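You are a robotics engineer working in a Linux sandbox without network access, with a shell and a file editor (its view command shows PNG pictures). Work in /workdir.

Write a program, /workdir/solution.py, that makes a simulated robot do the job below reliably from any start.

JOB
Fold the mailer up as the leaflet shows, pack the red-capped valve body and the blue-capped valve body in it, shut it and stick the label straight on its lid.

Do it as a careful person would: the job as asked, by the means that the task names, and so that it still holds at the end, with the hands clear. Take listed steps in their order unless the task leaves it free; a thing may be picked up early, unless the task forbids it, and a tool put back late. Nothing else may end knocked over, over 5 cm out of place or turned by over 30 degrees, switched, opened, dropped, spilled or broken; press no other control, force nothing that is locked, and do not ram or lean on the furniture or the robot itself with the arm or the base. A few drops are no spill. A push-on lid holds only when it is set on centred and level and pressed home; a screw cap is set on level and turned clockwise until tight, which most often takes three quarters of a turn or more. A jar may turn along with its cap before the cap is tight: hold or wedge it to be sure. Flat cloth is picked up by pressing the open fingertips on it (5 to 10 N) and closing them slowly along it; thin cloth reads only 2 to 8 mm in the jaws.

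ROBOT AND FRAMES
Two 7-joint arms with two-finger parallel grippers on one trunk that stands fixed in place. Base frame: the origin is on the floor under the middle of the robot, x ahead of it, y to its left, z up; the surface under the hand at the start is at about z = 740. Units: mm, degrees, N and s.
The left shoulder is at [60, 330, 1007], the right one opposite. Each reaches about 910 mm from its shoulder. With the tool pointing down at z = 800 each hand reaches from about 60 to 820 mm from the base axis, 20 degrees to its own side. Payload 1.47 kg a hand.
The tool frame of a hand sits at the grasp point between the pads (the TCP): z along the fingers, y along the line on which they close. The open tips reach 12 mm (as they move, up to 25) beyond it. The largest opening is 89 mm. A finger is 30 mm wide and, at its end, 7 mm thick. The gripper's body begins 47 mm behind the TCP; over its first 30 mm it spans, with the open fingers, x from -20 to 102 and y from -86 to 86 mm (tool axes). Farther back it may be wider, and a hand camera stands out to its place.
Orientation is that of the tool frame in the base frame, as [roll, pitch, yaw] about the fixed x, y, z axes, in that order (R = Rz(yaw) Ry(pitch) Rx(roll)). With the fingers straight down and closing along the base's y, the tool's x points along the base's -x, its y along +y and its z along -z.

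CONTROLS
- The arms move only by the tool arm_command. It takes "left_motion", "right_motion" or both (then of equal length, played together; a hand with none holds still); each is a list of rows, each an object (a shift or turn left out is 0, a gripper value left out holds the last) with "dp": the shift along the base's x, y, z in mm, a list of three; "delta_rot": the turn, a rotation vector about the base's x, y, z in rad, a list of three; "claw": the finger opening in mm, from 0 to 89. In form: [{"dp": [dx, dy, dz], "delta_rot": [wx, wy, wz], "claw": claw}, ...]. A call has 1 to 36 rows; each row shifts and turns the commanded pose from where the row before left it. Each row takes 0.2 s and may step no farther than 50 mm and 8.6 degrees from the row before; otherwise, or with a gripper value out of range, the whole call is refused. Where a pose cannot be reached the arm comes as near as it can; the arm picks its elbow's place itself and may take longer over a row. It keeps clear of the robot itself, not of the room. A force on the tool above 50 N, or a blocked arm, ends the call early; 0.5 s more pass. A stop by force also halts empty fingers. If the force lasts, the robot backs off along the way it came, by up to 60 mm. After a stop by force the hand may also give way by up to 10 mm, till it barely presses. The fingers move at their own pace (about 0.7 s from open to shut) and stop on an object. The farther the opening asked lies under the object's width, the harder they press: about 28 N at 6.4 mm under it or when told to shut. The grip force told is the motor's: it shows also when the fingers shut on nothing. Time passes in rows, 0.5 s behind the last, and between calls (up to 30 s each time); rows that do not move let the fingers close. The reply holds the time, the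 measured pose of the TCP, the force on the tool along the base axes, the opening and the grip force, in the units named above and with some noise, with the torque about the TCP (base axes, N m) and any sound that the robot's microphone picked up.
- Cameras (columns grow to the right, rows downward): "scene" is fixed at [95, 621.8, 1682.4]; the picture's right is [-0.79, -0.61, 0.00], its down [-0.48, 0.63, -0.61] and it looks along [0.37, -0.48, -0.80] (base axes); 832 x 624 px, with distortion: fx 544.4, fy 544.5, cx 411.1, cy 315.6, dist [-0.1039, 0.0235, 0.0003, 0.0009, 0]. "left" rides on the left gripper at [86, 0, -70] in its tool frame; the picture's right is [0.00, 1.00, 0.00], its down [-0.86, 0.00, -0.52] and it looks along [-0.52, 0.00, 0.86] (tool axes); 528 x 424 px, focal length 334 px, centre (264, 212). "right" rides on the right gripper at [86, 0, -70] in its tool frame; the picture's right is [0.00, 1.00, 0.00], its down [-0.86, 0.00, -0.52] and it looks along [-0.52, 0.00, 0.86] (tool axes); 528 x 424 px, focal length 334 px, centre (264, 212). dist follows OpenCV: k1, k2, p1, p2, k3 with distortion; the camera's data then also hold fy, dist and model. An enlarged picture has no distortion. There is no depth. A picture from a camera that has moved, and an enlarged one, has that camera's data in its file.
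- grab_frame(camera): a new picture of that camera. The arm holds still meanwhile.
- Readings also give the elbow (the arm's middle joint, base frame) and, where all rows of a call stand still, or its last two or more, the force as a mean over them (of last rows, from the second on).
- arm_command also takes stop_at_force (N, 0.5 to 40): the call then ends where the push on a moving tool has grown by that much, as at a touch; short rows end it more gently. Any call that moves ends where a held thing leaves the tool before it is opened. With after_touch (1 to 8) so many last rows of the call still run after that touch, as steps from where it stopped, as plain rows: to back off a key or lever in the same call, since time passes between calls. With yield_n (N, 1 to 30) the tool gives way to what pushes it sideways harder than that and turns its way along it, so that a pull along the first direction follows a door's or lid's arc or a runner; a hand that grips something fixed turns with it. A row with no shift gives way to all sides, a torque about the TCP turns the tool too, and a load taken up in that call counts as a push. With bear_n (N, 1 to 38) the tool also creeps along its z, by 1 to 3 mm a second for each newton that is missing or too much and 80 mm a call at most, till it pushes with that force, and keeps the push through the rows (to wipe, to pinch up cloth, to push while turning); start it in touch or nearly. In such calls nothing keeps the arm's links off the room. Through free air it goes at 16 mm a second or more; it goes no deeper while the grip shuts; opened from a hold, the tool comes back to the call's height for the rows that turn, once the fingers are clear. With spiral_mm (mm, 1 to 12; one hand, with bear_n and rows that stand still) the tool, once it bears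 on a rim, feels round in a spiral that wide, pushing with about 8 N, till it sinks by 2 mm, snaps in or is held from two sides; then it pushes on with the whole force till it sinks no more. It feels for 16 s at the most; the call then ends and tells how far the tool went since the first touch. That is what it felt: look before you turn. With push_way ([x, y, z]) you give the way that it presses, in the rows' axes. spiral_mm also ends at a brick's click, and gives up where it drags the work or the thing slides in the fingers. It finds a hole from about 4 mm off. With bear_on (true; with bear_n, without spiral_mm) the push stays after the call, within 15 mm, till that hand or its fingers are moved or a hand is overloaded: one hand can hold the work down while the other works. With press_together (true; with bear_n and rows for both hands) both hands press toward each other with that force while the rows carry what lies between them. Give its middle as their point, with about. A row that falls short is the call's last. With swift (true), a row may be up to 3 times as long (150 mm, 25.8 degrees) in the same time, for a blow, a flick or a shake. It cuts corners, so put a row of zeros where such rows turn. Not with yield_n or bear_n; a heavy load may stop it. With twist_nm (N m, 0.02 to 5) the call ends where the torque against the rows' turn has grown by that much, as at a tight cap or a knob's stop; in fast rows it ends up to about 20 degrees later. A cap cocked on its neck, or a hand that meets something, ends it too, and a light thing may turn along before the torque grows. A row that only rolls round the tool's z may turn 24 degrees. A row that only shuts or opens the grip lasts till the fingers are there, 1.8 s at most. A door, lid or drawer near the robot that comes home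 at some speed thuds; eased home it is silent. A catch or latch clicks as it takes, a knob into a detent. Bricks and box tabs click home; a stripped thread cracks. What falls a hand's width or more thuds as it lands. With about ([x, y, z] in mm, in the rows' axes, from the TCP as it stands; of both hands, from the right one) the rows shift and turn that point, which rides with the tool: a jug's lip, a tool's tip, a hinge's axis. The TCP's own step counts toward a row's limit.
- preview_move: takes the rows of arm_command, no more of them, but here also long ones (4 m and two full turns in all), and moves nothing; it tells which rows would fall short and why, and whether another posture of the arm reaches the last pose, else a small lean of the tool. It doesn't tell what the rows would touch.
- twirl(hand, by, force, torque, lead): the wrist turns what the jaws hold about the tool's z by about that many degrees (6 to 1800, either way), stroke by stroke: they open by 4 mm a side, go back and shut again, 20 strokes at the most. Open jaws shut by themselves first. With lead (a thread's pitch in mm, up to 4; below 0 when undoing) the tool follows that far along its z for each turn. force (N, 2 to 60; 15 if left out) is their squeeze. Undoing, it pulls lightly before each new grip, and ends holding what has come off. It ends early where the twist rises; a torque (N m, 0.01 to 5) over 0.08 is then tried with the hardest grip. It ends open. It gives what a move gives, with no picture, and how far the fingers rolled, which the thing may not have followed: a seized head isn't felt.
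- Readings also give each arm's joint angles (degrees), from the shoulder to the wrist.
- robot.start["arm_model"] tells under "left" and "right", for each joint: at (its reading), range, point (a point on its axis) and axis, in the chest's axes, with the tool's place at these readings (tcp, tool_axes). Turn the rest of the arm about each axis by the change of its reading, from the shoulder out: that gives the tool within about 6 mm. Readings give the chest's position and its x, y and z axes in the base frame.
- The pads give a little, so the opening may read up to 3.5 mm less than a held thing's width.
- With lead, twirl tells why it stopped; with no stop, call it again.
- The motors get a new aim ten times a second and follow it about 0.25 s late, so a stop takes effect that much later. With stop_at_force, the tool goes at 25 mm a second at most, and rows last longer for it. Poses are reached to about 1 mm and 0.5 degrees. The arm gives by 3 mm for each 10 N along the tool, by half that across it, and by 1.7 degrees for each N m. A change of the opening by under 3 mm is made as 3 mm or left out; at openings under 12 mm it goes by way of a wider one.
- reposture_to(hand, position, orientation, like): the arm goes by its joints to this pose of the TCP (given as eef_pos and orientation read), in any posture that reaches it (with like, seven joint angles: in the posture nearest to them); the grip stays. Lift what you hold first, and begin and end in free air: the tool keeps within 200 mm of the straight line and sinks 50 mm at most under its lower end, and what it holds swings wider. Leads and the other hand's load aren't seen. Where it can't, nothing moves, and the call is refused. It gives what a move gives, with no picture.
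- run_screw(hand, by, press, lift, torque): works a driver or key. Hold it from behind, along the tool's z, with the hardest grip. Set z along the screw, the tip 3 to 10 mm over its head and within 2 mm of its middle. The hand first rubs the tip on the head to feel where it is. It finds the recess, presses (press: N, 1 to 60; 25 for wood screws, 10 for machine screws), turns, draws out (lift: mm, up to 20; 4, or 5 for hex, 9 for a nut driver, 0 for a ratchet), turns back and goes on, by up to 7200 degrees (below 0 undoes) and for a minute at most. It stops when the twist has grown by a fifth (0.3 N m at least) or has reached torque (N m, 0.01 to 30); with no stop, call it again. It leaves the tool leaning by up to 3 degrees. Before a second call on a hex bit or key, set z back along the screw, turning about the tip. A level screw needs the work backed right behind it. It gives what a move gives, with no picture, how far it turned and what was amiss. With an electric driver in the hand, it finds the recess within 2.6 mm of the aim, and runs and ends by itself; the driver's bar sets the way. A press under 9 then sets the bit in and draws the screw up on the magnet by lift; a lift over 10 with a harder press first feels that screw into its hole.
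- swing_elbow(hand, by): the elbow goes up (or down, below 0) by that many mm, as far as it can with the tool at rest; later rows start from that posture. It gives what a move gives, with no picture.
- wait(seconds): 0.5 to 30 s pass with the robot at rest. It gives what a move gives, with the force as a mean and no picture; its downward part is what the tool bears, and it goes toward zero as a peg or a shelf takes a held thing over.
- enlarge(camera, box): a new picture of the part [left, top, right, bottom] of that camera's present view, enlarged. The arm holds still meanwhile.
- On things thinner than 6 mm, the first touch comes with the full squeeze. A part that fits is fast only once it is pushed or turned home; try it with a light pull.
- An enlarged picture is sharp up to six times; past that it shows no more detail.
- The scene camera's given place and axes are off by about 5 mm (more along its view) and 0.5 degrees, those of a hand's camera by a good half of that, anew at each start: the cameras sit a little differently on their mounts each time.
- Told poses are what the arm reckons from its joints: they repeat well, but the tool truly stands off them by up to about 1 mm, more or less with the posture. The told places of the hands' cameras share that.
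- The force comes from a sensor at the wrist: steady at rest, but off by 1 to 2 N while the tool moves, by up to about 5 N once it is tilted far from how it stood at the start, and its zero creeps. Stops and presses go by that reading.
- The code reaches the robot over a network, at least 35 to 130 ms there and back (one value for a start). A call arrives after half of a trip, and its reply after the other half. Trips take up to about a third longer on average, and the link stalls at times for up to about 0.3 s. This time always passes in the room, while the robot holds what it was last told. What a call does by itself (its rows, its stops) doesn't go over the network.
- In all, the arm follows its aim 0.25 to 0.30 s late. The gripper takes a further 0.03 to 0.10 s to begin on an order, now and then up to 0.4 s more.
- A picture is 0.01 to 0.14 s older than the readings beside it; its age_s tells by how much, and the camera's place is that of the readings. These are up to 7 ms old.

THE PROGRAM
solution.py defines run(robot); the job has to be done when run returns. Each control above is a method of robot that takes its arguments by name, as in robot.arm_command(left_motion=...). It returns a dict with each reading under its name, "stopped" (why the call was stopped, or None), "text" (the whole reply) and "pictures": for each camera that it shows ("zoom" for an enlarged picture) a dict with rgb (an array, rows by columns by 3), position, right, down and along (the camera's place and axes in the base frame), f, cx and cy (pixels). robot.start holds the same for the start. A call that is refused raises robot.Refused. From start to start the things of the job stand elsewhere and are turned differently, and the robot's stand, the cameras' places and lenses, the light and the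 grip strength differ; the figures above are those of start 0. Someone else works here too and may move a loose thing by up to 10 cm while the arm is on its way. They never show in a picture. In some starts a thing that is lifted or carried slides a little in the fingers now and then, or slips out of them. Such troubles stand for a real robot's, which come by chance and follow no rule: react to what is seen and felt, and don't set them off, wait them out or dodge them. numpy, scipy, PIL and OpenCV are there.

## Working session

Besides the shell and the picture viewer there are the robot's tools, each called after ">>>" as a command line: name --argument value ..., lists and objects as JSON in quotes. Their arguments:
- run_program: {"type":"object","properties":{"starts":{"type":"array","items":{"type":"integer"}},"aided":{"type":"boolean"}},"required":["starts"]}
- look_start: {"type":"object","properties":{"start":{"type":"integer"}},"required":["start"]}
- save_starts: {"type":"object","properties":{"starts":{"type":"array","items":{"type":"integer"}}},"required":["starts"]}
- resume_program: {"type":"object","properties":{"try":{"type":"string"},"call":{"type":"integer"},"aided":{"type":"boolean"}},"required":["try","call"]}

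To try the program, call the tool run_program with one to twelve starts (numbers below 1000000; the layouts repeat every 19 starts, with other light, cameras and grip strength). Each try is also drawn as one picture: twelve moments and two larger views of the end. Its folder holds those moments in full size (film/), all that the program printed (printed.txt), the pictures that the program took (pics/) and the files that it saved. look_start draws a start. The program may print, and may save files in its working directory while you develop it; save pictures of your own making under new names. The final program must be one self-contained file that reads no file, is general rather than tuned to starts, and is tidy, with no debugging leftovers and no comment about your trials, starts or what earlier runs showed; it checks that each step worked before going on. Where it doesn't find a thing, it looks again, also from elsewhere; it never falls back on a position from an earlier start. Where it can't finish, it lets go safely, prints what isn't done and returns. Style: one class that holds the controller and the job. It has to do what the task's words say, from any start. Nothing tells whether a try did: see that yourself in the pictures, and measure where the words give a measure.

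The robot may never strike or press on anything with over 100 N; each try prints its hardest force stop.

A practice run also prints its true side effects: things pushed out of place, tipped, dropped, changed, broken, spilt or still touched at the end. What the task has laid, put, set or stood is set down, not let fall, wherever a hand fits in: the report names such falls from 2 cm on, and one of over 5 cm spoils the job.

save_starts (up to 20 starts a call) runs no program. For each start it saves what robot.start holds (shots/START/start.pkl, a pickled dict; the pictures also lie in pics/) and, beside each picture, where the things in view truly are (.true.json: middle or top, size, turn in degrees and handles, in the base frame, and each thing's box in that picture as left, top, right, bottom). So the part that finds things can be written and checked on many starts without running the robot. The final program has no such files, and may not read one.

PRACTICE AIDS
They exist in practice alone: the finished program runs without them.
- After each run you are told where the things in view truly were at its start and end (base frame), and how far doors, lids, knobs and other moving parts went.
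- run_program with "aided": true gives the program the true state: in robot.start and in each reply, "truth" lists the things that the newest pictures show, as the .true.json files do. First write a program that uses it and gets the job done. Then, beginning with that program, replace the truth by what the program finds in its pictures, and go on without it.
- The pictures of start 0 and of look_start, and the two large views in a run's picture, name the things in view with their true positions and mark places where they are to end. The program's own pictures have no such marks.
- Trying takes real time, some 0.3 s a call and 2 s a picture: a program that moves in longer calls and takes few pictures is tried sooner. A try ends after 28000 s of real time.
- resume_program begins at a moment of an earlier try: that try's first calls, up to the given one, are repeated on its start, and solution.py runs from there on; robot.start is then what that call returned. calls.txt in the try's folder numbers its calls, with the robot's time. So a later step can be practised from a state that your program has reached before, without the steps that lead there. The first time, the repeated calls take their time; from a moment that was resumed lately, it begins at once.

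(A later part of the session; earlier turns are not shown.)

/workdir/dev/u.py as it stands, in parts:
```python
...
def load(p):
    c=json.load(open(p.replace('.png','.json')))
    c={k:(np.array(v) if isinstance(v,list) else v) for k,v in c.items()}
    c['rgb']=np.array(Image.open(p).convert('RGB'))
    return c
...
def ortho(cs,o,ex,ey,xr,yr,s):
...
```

```bash
cd /workdir; cat dev/u.py dev/mont.py dev/mock.py dev/geo.py; ls shots/0 shots/0/pics; cat shots/0/pics/*scene.true.json | head -c 4000
```

```text
import json,glob,numpy as np,cv2,os
from PIL import Image
def load(p):
    c=json.load(open(p.replace('.png','.json')))
    c={k:(np.array(v) if isinstance(v,list) else v) for k,v in c.items()}
    c['rgb']=np.array(Image.open(p).convert('RGB'))
    return c
def proj(c,P):
    P=np.asarray(P,float)-c['position']
    z=P@c['along']; x=P@c['right']/z; y=P@c['down']/z
    if 'dist' in c:
        k1,k2,p1,p2,k3=c['dist']; r=x*x+y*y; g=1+k1*r+k2*r*r+k3*r**3
        x,y=x*g+2*p1*x*y+p2*(r+2*x*x), y*g+p1*(r+2*y*y)+2*p2*x*y
    return np.stack([c['f']*x+c['cx'],c.get('fy',c['f'])*y+c['cy']],-1),z
def ray(c,u,v):
    d=c['along']+c['right']*(u-c['cx'])/c['f']+c['down']*(v-c['cy'])/c['f']
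    return d/np.linalg.norm(d)
def hit(c,u,v,z):
    d=ray(c,u,v); return c['position']+d*(z-c['position'][2])/d[2]
def ortho(cs,o,ex,ey,xr,yr,s):
    X,Y=np.meshgrid(np.arange(xr[0],xr[1],1/s),np.arange(yr[0],yr[1],1/s))
    P=np.asarray(o)+X[...,None]*np.asarray(ex)+Y[...,None]*np.asarray(ey)
    out=np.zeros(X.shape+(3,),np.uint8)
    for c in cs:
        uv,z=proj(c,P); h,w=c['rgb'].shape[:2]
        ok=(uv[...,0]>1)&(uv[...,0]<w-2)&(uv[...,1]>1)&(uv[...,1]<h-2)&(z>0)
        im=cv2.remap(c['rgb'],uv[...,0].astype('f4'),uv[...,1].astype('f4'),cv2.INTER_CUBIC)
        out[ok]=im[ok]
    return out
import sys
from PIL import Image
def mont(fs,out,cols=3,w=None,gain=1):
    ims=[Image.open(f).convert('RGB') for f in fs]
    w=w or ims[0].width; h=int(w*ims[0].height/ims[0].width)
    rows=(len(ims)+cols-1)//cols
    W=Image.new('RGB',(w*cols,h*rows))
    for j,im in enumerate(ims): W.paste(im.resize((w,h),Image.LANCZOS).point(lambda v:min(255,int(255*(v/255)**(1/gain)))),((j%cols)*w,(j//cols)*h))
    W.save(out)
if __name__=='__main__':
    mont(sys.argv[4:],'/tmp/m.png',int(sys.argv[1]),int(sys.argv[2]),float(sys.argv[3]))
"""kinematic stand-in to catch slips in the code before a real try"""
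import sys,pickle,json,glob,numpy as np,runpy
from scipy.spatial.transform import Rotation as Rot
class Refused(Exception): pass
class M:
    Refused=Refused
    def __init__(s,n):
        s.start=pickle.load(open(f'/workdir/shots/{n}/start.pkl','rb')); s.r=dict(s.start); s.T={}
        for f in glob.glob(f'/workdir/shots/{n}/pics/*.true.json'):
            for t in json.load(open(f))['things']: s.T[t['name']]=t
        s.r['text']=''; s.r['truth']=list(s.T.values())
    def rep(s,dt): s.r=dict(s.r); s.r['t']+=dt; return s.r
    def arm_command(s,**k):
        s.r=dict(s.r)
        for h in('left','right'):
            rows=k.get(h+'_motion',[]); assert len(rows)<=36
            if rows: s.r[h+'_wrist_force']=(-k['bear_n']*np.array(k.get('push_way',[0,0,-1]))).tolist() if 'bear_n' in k else [0,0,0]
            for row in rows:
                n=len(rows)
                assert np.linalg.norm(row['dp'])<=50 and np.linalg.norm(row['delta_rot'])<=np.radians(8.6),row
                s.r[h+'_eef_pos']=(np.array(s.r[h+'_eef_pos'])+row['dp']).tolist()
                s.r[h+'_orientation']=(Rot.from_rotvec(row['delta_rot'])*Rot.from_euler('xyz',s.r[h+'_orientation'],degrees=True)).as_euler('xyz',degrees=True).tolist()
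                if 'claw' in row: assert 0<=row['claw']<=89; s.r[h+'_width']=max(row['claw'],2.9)
        json.dumps(k)
        s.r["stopped"]="as was asked" if "stop_at_force" in k else None
        return s.rep(.5+.2*n)
    def reposture_to(s,hand,position,orientation,like=None):
        s.r=dict(s.r); s.r[hand+'_eef_pos']=position; s.r[hand+'_orientation']=orientation
        if like: s.r[hand+'_joint angles']=like
        return s.rep(3)
    def wait(s,seconds): return s.rep(seconds)
    def grab_frame(s,camera): return s.r
    def enlarge(s,camera,box): r=dict(s.r); r['pictures']={'zoom':s.start['pictures'][camera]}; return r
if __name__=='__main__':
    g=runpy.run_path('/workdir/solution.py')
    for n in sys.argv[1:] or [0]: g['run'](M(int(n)))
"""offline clearance check: hand points against the blank's panels (mailer frame)"""
import sys; sys.path.insert(0,'/workdir/dev')
from core import *
np.set_printoptions(precision=0,suppress=True,linewidth=170)
def hexa(c,step=4):
    c=np.array(c,float).reshape(2,2,2,3)
    n=[max(2,int(np.linalg.norm(np.diff(c,axis=a),axis=-1).max()/step)+1) for a in range(3)]
    g=np.stack(np.meshgrid(*[np.linspace(0,1,k) for k in n],indexing='ij'),-1).reshape(-1,3)
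    g=g[((g==0)|(g==1)).any(1)]
    return sum(c[i,j,k]*((g[:,0] if i else 1-g[:,0])*(g[:,1] if j else 1-g[:,1])*(g[:,2] if k else 1-g[:,2]))[:,None] for i in(0,1) for j in(0,1) for k in(0,1))
def box(x,y,z): return hexa([[a,b,c] for a in x for b in y for c in z])
def bar(x,p,q,t):
    p,q=np.array(p,float),np.array(q,float); d=unit(q-p); n=np.array([-d[1],d[0]])*t
    return hexa([[a,*(e+s*n)] for a in x for e in(p,q) for s in(-1,1)])
def hand(w):
    h=w/2; t=reach(w); P={}
    ky,kz=np.interp(w,(0,45,89),(50,71,85)),np.interp(w,(0,45,89),(-39,-52,-68))
    for s,n in((1,'+'),(-1,'-')):
        m=vec(1,s,1)
        P['pad'+n]=box((-15,15),(h,h+6.5),(t-40,t))*m
        P['fing'+n]=np.vstack([box((-8,8),(h+6,h+12.5),(t-44,t-9)),box((-14,14),(h+5,h+17),(t-53,t-41))])*m
        P['knuck'+n]=np.vstack([bar((-7,7),(h+17,t-54),(ky-3,kz-4),5),bar((-7,7),(ky-4,kz-2),(40,-85),4),bar((-14,14),(h+11,t-47),(20,-72),6)])*m
    P['body']=hexa([[x,y,z] for z,xs in((-48,(-20,30)),(-153,(-37,37))) for x in xs for y in(-51,51)])
    P['blk']=box((-55,-33),(-22,22),(-120,-83))
    P['cam']=np.vstack([hexa([[x,y,z] for y in(-13,13) for x,z in((76,-81),(98,-68),(89,-100),(110,-88))]),hexa([[x,y,z] for y in(-5,5) for x,z in((37,-129),(37,-120),(86,-97),(82,-90))])])
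    a=np.radians(np.arange(0,360,8)); P['wrist']=np.array([[38*np.cos(k),38*np.sin(k),z] for k in a for z in range(-290,-150,5)])
    return P
def panels(A):
    """A: dict of angles; returns name -> (R,t,polygon in flat coordinates)"""
    out={}
    def add(n,par,poly,pt,ax):
        R,t=out[par][:2]; r=turn(ax,A.get(n,A.get(n[1:],0) if n[0] in 'LR' else 0)); pt=vec(*pt,1.4)
        out[n]=(R@r,t+R@(pt-r@pt),np.array(poly,float))
    rect=lambda a,b,c,d:[(a,c),(b,c),(b,d),(a,d)]
    r=turn(X,-A.get('pitch',0))@turn(Y,-A.get('roll',0)); pt=vec(*A.get('pivot',(0,46.6)),1.4)
    out['floor']=(r,pt-r@pt,np.array(rect(-108,108,-46.6,46.6)))
    add('fw','floor',rect(-104.7,104.7,-120.7,-46.6),(0,-46.6),-X); add('bw','floor',rect(-104.7,104.7,46.6,121.4),(0,46.6),X)
    add('lid','bw',rect(-96.5,96.5,121.4,209.5),(0,121.4),X)
    add('tuck','lid',[(-91.5,209.5),(91.5,209.5),(91.5,254),(85,270),(68,277),(-68,277),(-85,270),(-91.5,254)],(0,209.5),X)
    for s,n in((1,'R'),(-1,'L')):
        f=lambda p,k=1:[(s*a,k*b) for a,b in p]
        ear=[(104.7,49.7),(146.2,49.7),(146.2,103.7),(121,118.7),(104.7,118.7)]
        add(n+'fe','fw',f(ear,-1),(s*104.7,0),-s*Y); add(n+'be','bw',f(ear),(s*104.7,0),-s*Y)
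        add(n+'wing','lid',f([(96.5,122.7),(162,160),(162,175),(145,190),(122,199),(96.5,201.7)]),(s*96.5,0),-s*Y)
        add(n+'ow','floor',f(rect(108.2,183.5,-47.5,47.5)),(s*108.2,0),-s*Y); add(n+'top',n+'ow',f(rect(183.5,190,-45,45)),(s*183.5,0),-s*Y)
        add(n+'iw',n+'top',f([(190,-43.5),(262,-40.5),(265,-10),(265,10),(262,40.5),(190,43.5)]),(s*190,0),-s*Y)
    return out
def dist(P,panel):
    R,t,poly=panel; q=(P-t)@R; e=np.roll(poly,-1,0)-poly; n=np.c_[e[:,1],-e[:,0]]/np.linalg.norm(e,axis=1)[:,None]
    if ((poly.mean(0)-poly[0])@n[0])>0: n=-n
    d=((q[:,None,:2]-poly)*n).sum(-1).max(1)
    return np.hypot(np.maximum(d,0),np.maximum(abs(q[:,2]-1.4)-1.4,0))
class G(Packer):
    def __init__(s): s.origin,s.axes=vec(0,0,0),np.eye(3)
g=G()
def pts(w): return {k:v@w[1].T+w[0] for k,v in hand(w[2] or 0).items()}
def clear(w,A,tag='',lim=7,other=None):
    H=pts(w); o=[]
    for n,p in panels(A).items():
        ds={k:dist(v,p).min() for k,v in H.items()}
        b=[f'{k}:{d:.0f}' for k,d in sorted(ds.items(),key=lambda x:x[1]) if d<lim]
        if b: o.append(n+'('+' '.join(b[:3])+')')
    z={k:v[:,2].min() for k,v in H.items()}; k=min(z,key=z.get)
    if z[k]<lim: o.append(f'table({k}:{z[k]:.0f})')
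    if other is not None:
        from scipy.spatial import cKDTree
        T=cKDTree(np.vstack(list(pts(other).values()))); d={k:T.query(v[::3])[0].min() for k,v in H.items()}; k=min(d,key=d.get)
        o.append(f'hands({k}:{d[k]:.0f})')
    print(tag,' '.join(o))
shots/0:
pics
start.pkl

shots/0/pics:
000_left.json
000_left.png
000_left.true.json
000_right.json
000_right.png
000_right.true.json
000_scene.json
000_scene.png
000_scene.true.json
{"time_s": 0.0, "things": [{"name": "mailer", "centre": [433.0, -18.0, 741.0], "size": [216.0, 93.0, 3.0], "yaw": -91.0, "tilt": 0, "foot_top_z": [740.0, 743.0], "box": [421, 304, 500, 362]}, {"name": "red-capped valve body", "centre": [501.0, 235.0, 767.0], "size": [78.0, 54.0, 54.0], "yaw": 120.0, "tilt": 0, "foot_top_z": [740.0, 794.0], "box": [354, 359, 384, 399]}, {"name": "mailer inside", "top": [437.0, -18.0, 743.0], "size": [172.0, 66.0], "yaw": -91.0}, {"name": "blue-capped valve body", "centre": [385.0, 436.0, 767.0], "size": [78.0, 54.0, 54.0], "yaw": 178.0, "tilt": 0, "foot_top_z": [740.0, 794.0], "box": [329, 467, 371, 509]}, {"name": "label", "centre": [450.0, -371.0, 815.0], "size": [100.0, 70.0, 0.0], "yaw": -93.0, "tilt": 0, "foot_top_z": [815.0, 816.0], "box": [522, 186, 569, 219]}, {"name": "mailer left inner wall", "centre": [438.0, 209.0, 741.0], "handles": [[439.0, 239.0, 741.0]], "moves": "turns", "axis": [1.0, -0.02, 0.0], "pivot": [437.0, 172.0, 741.0], "now": -0.0, "shut_open": [90.0, 0.0], "box": [378, 364, 431, 414]}, {"name": "mailer left wall top", "centre": [437.0, 169.0, 741.0], "moves": "turns", "axis": [1.0, -0.02, 0.0], "pivot": [437.0, 166.0, 741.0], "now": -0.0, "shut_open": [90.0, 0.0], "box": [397, 362, 432, 388]}, {"name": "mailer right outer wall", "centre": [429.0, -164.0, 741.0], "moves":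 "turns", "axis": [-1.0, 0.02, 0.0], "pivot": [430.0, -126.0, 741.0], "now": -0.0, "shut_open": [90.0, 0.0]}, {"name": "mailer left outer wall", "centre": [436.0, 128.0, 741.0], "moves": "turns", "axis": [1.0, -0.02, 0.0], "pivot": [435.0, 91.0, 741.0], "now": -0.0, "shut_open": [90.0, 0.0], "box": [397, 338, 456, 387]}, {"name": "mailer right back ear", "centre": [512.0, -145.0, 741.0], "handles": [[508.0, -159.0, 741.0]], "moves": "turns", "axis": [-1.0, 0.02, 0.0], "pivot": [515.0, -125.0, 741.0], "now": 0.0, "shut_open": [90.0, 0.0]}, {"name": "mailer right wall top", "centre": [428.0, -204.0, 741.0], "moves": "turns", "axis": [-1.0, 0.02, 0.0], "pivot": [428.0, -201.0, 741.0], "now": 0.0, "shut_open": [90.0, 0.0]}, {"name": "mailer left front ear", "centre": [353.0, 110.0, 741.0], "handles": [[357.0, 124.0, 741.0]], "moves": "turns", "axis": [1.0, -0.02, 0.0], "pivot": [351.0, 89.0, 741.0], "now": -0.0, "shut_open": [90.0, 0.0], "box": [447, 361, 487, 391]}, {"name": "mailer right front ear", "centre": [347.0, -141.0, 741.0], "handles": [[350.0, -155.0, 741.0]], "moves": "turns", "axis": [-1.0, 0.02, 0.0], "pivot": [345.0, -120.0, 741.0], "now": -0.0, "shut_open": [90.0, 0.0]}, {"name": "mailer right inner wall", "centre": [427.0, -244.0, 741.0], "handles": [[426.0, -274.0, 741.0]], "moves": "turns", "axis": [-1.0, 0.02, 0.0], "pivot": [428.0, -208.0, 741.0], "now": 0.0, "shut_open": [90.0, 0.0]}, {"name": "mailer left back ear", "centre": [518.0, 106.0, 741.0], "handles": [[515.0, 120.0, 741.0]], "moves": "turns", "axis": [1.0, -0.02, 0.0], "pivot": [520.0, 85.0, 741.0], "now": 0.0, "shut_open": [90.0, 0.0], "box": [387, 324, 420, 349]}, {"name": "mailer back wall", "centre": [517.0, -20.0, 741.0], "moves": "turns", "axis": [-0.02, -1.0, 0.0], "pivot": [479.0, -19.0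, 741.0], "now": -0.0, "shut_open": [90.0, 0.0], "box": [398, 294, 454, 337]}]}
```

```bash
cd /workdir; python3 - <<'E'
import cv2,numpy as np,glob
ims=[cv2.imread(glob.glob(f'shots/{i}/pics/*scene.png')[0]) for i in range(19)]
for k,part in enumerate((ims[:6],ims[6:12],ims[12:18])):
    p=[cv2.resize(i,(666,499),interpolation=cv2.INTER_AREA) for i in part]
    cv2.imwrite(f'/tmp/s{k}.png',np.vstack([np.hstack(p[:3]),np.hstack(p[3:])]))
E
```

```text
(no output)
```

View /tmp/s0.png

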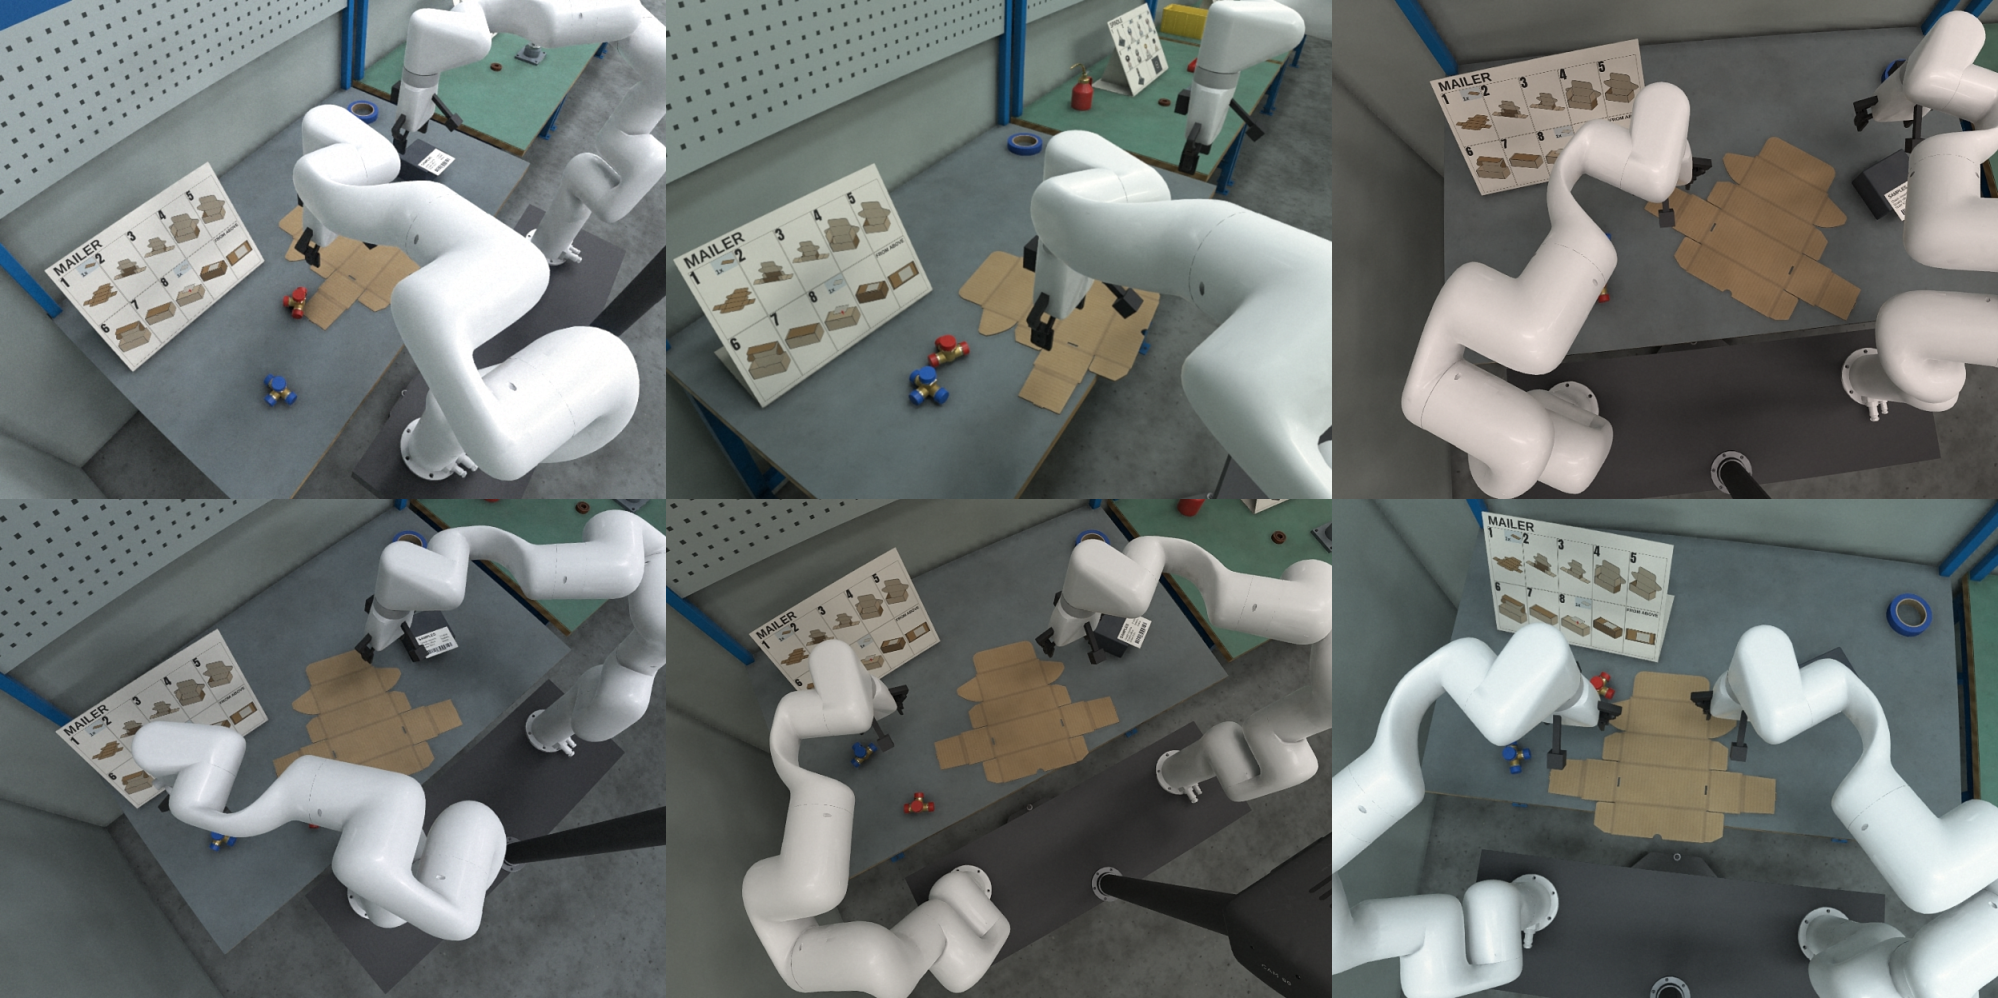

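View /tmp/s1.png

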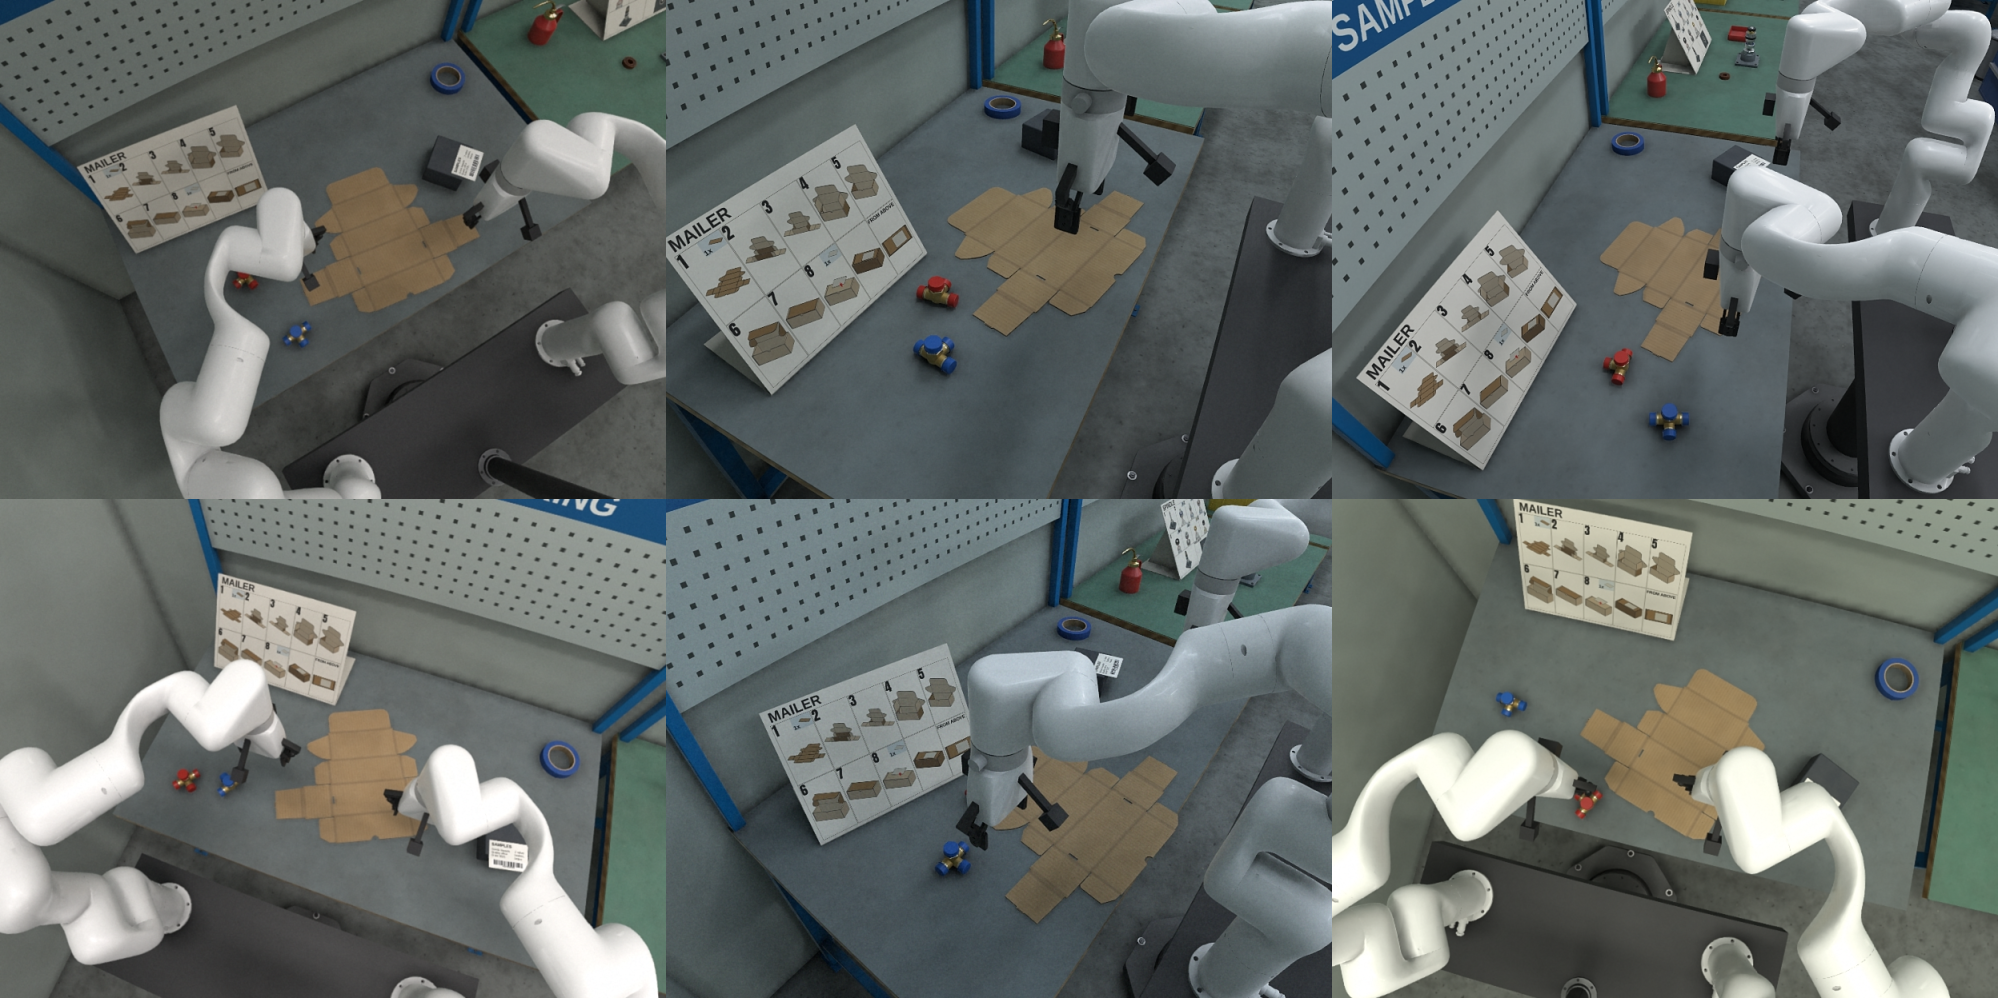

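View /tmp/s2.png

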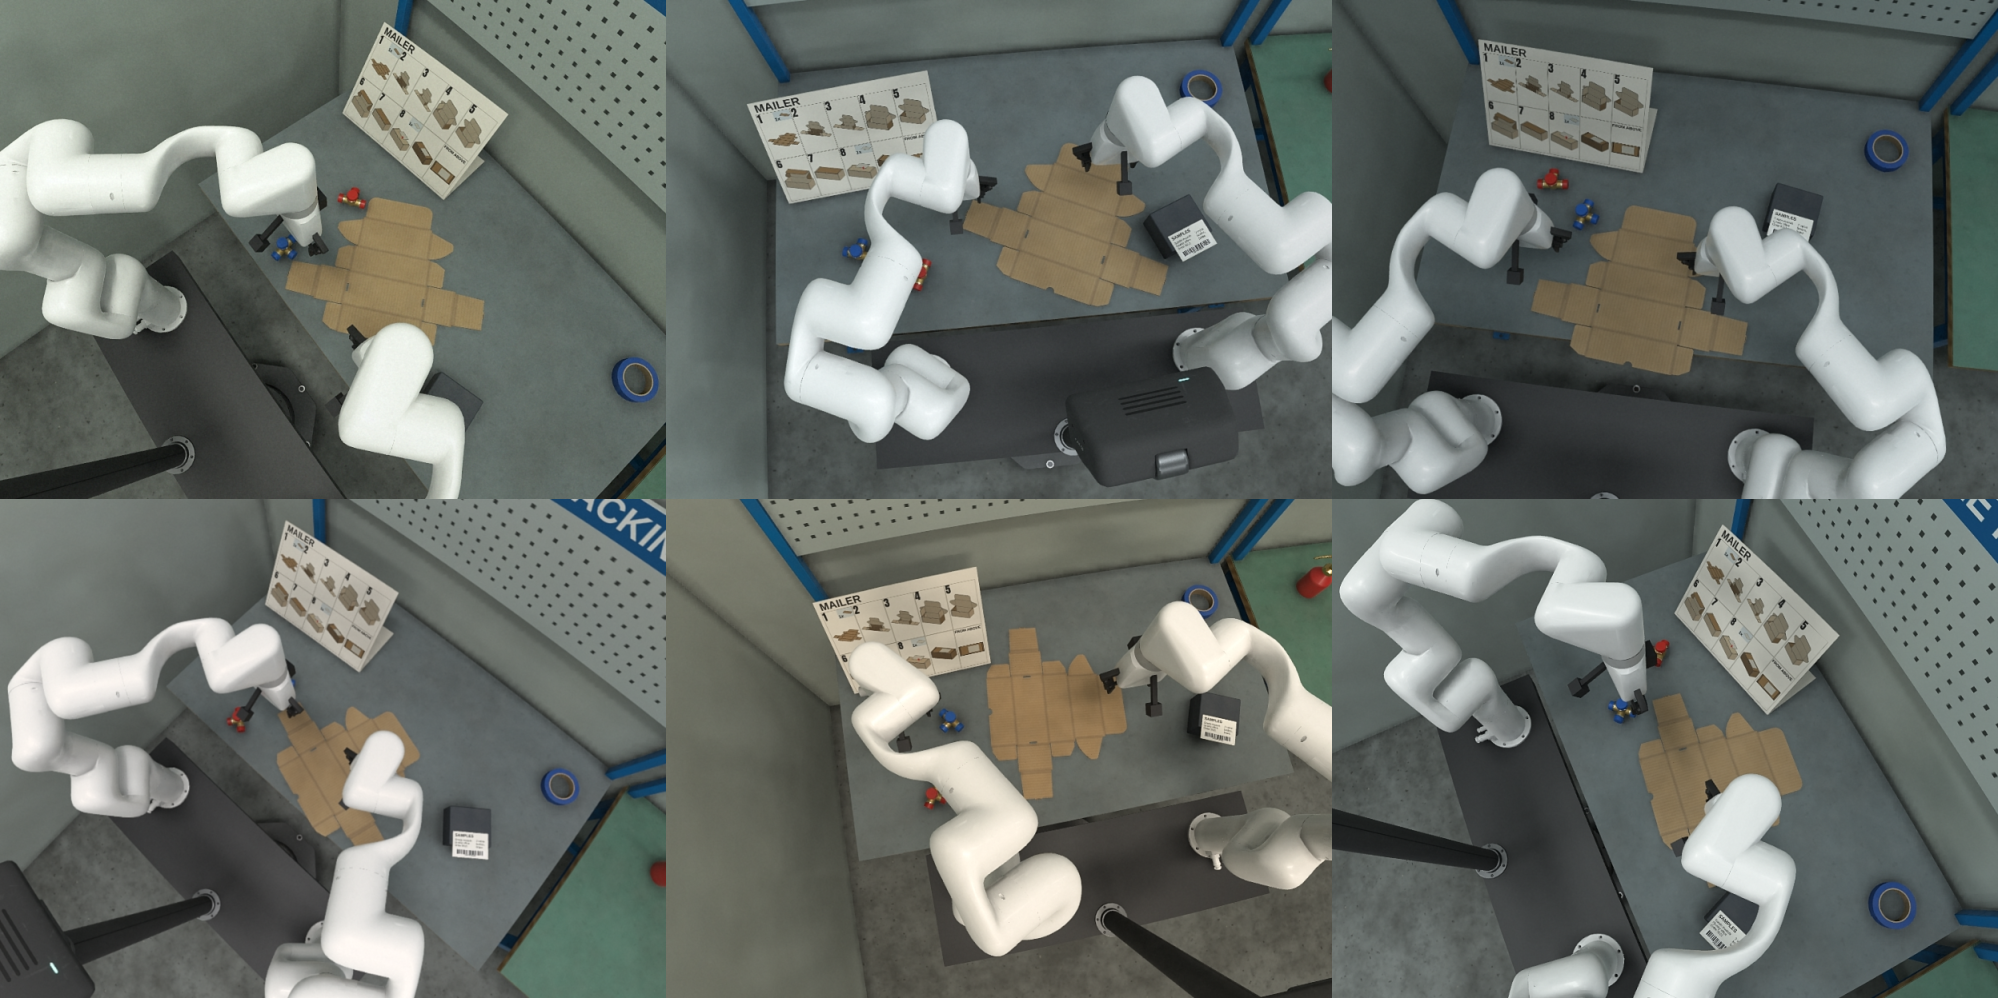

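```bash
cd /workdir; cat > /tmp/o.py <<'E'
from u import *
tiles=[]
for i in range(19):
    c=load(f'shots/{i}/pics/000_scene.png')
    im=ortho([c],(1100,800,740),(0,-1,0),(-1,0,0),(0,1700),(0,1000),.28)[...,::-1].copy()
    im=(255*(im/255)**.75).astype(np.uint8)
    for x in range(200,1100,100): cv2.line(im,(0,int((1100-x)*.28)),(476,int((1100-x)*.28)),(0,255,255) if x in(400,) else (200,200,0),1) if x%200==0 else None
    for y in range(-800,801,400): cv2.line(im,(int((800-y)*.28),0),(int((800-y)*.28),280),(200,200,0),1)
    cv2.putText(im,str(i),(5,25),0,1,(0,0,255),2); tiles.append(im[:280,:476])
    print(i,c['position'],c['f'])
tiles.append(tiles[0]*0)
cv2.imwrite('/tmp/m.png',np.vstack([np.hstack(tiles[k:k+4]) for k in range(0,20,4)]))
E
dev/g /tmp/o.py; python3 - <<'E'
import json,glob
names=set()
for f in glob.glob('/workdir/shots/*/pics/*.true.json'):
    for t in json.load(open(f))['things']: names.add(t['name'])
print(names)
E
```

```text
0 [  95.   621.8 1682.4] 544.4
1 [ 240.9  758.8 1537.6] 652.6
2 [ 135.   132.7 1868.7] 636.1
3 [ 150.9  402.4 1845.5] 535.0
4 [ 102.7  218.5 1839.6] 505.4
5 [ 174.6   52.1 1874. ] 613.1
6 [ 265.   264.5 1900. ] 542.1
7 [ 252.4  770.2 1484.5] 662.9
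8 [ 482.6  750.  1637.1] 579.4
9 [ 119.6  -85.4 1887.7] 540.4
10 [ 200.7  797.8 1587.1] 594.0
11 [ 337.9  -95.4 1905. ] 576.3
12 [ 262.4 -141.6 1857.6] 542.3
13 [ -42.5  176.9 2210.1] 757.0
14 [ 108.3 -108.3 2203.1] 757.0
15 [ 234.3 -176.7 1938. ] 500.9
16 [ 179.2  266.4 1885.1] 509.7
17 [ 268.5 -248.6 1875.6] 548.8
18 [ 275.6  -84.2 1903.2] 555.7
{'leaflet', 'blue-capped valve body', 'mailer left lid wing', 'mailer lid', 'mailer right front ear', 'mailer left back ear', 'label feeder', 'mailer right inner wall', 'mailer right back ear', 'label', 'mailer tuck flap', 'mailer left wall top', 'mailer left outer wall', 'mailer right lid wing', 'mailer front wall', 'mailer inside', 'mailer', 'mailer left inner wall', 'red-capped valve body', 'mailer back wall', 'mailer right outer wall', 'mailer left front ear', 'mailer right wall top'}
```

View /tmp/m.png

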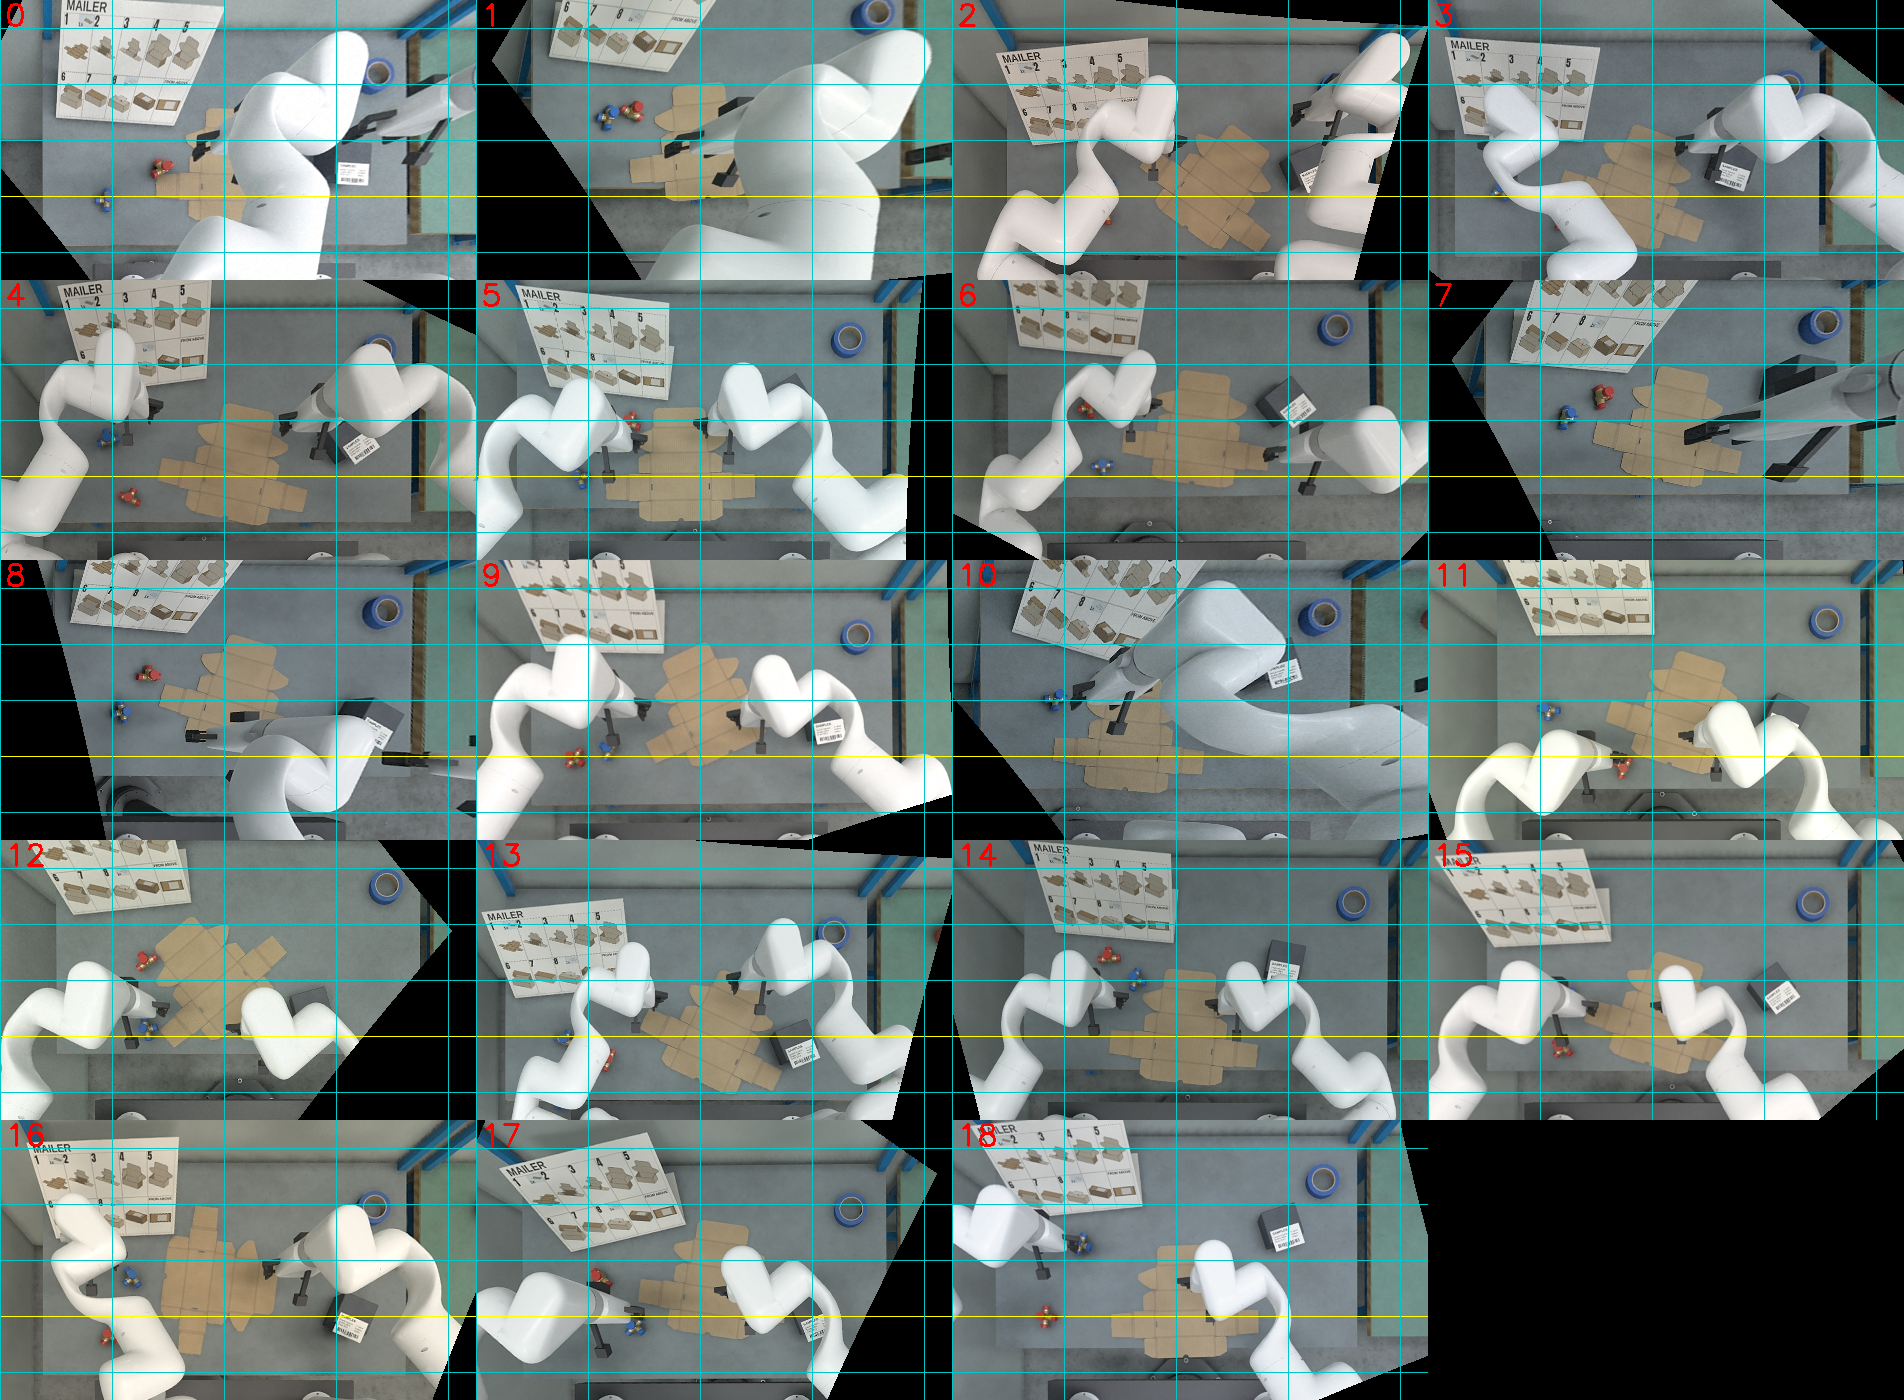

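```bash
cd /workdir; python3 - <<'E'
import json,glob,pickle,numpy as np
for i in range(19):
    T={}
    for f in glob.glob(f'/workdir/shots/{i}/pics/*.true.json'):
        for t in json.load(open(f))['things']: T[t['name']]=t
    s=pickle.load(open(f'shots/{i}/start.pkl','rb'))
    g=lambda n:(T[n]['centre'],T[n].get('yaw')) if n in T else None
    print(i,s['chest position'],T['mailer']['centre'][2] if 'mailer' in T else None,g('leaflet'),g('label feeder'),np.round(s['left_eef_pos']),np.round(s['right_eef_pos']))
    if i==5: print(T['leaflet'],T['label feeder'],s.keys(),{k:v for k,v in s['pictures']['left'].items() if k!='rgb'})
E
```

```text
0 [0.0, 0.1, 1007.0] 741.0 None None [ 408.  218. 1041.] [ 443. -136. 1053.]
1 [-0.1, -0.2, 1006.9] 741.0 None None [461. 269. 989.] [ 420. -193. 1060.]
2 [0.1, -0.0, 1006.8] 741.0 None ([483.0, -454.0, 777.0], -66.0) [ 454.   93. 1017.] [ 546. -351. 1003.]
3 [0.1, -0.0, 1007.1] 741.0 ([695.0, 448.0, 873.0], -94.0) ([487.0, -257.0, 777.0], -108.0) [ 441.  465. 1019.] [ 462.  -26. 1003.]
4 [0.1, -0.1, 1007.1] 741.0 None None [ 480.  312. 1009.] [ 442. -138. 1023.]
5 [0.0, 0.2, 1006.9] 741.0 None None [ 404.  226. 1066.] [ 459.  -53. 1014.]Traceback (most recent call last):
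  File "<stdin>", line 9, in <module>
KeyError: 'leaflet'
```

```bash
cd /workdir; python3 dev/mont.py 4 480 1 shots/{1,2,5,8,13,16}/pics/000_{left,right}.png
```

```text
(no output)
```

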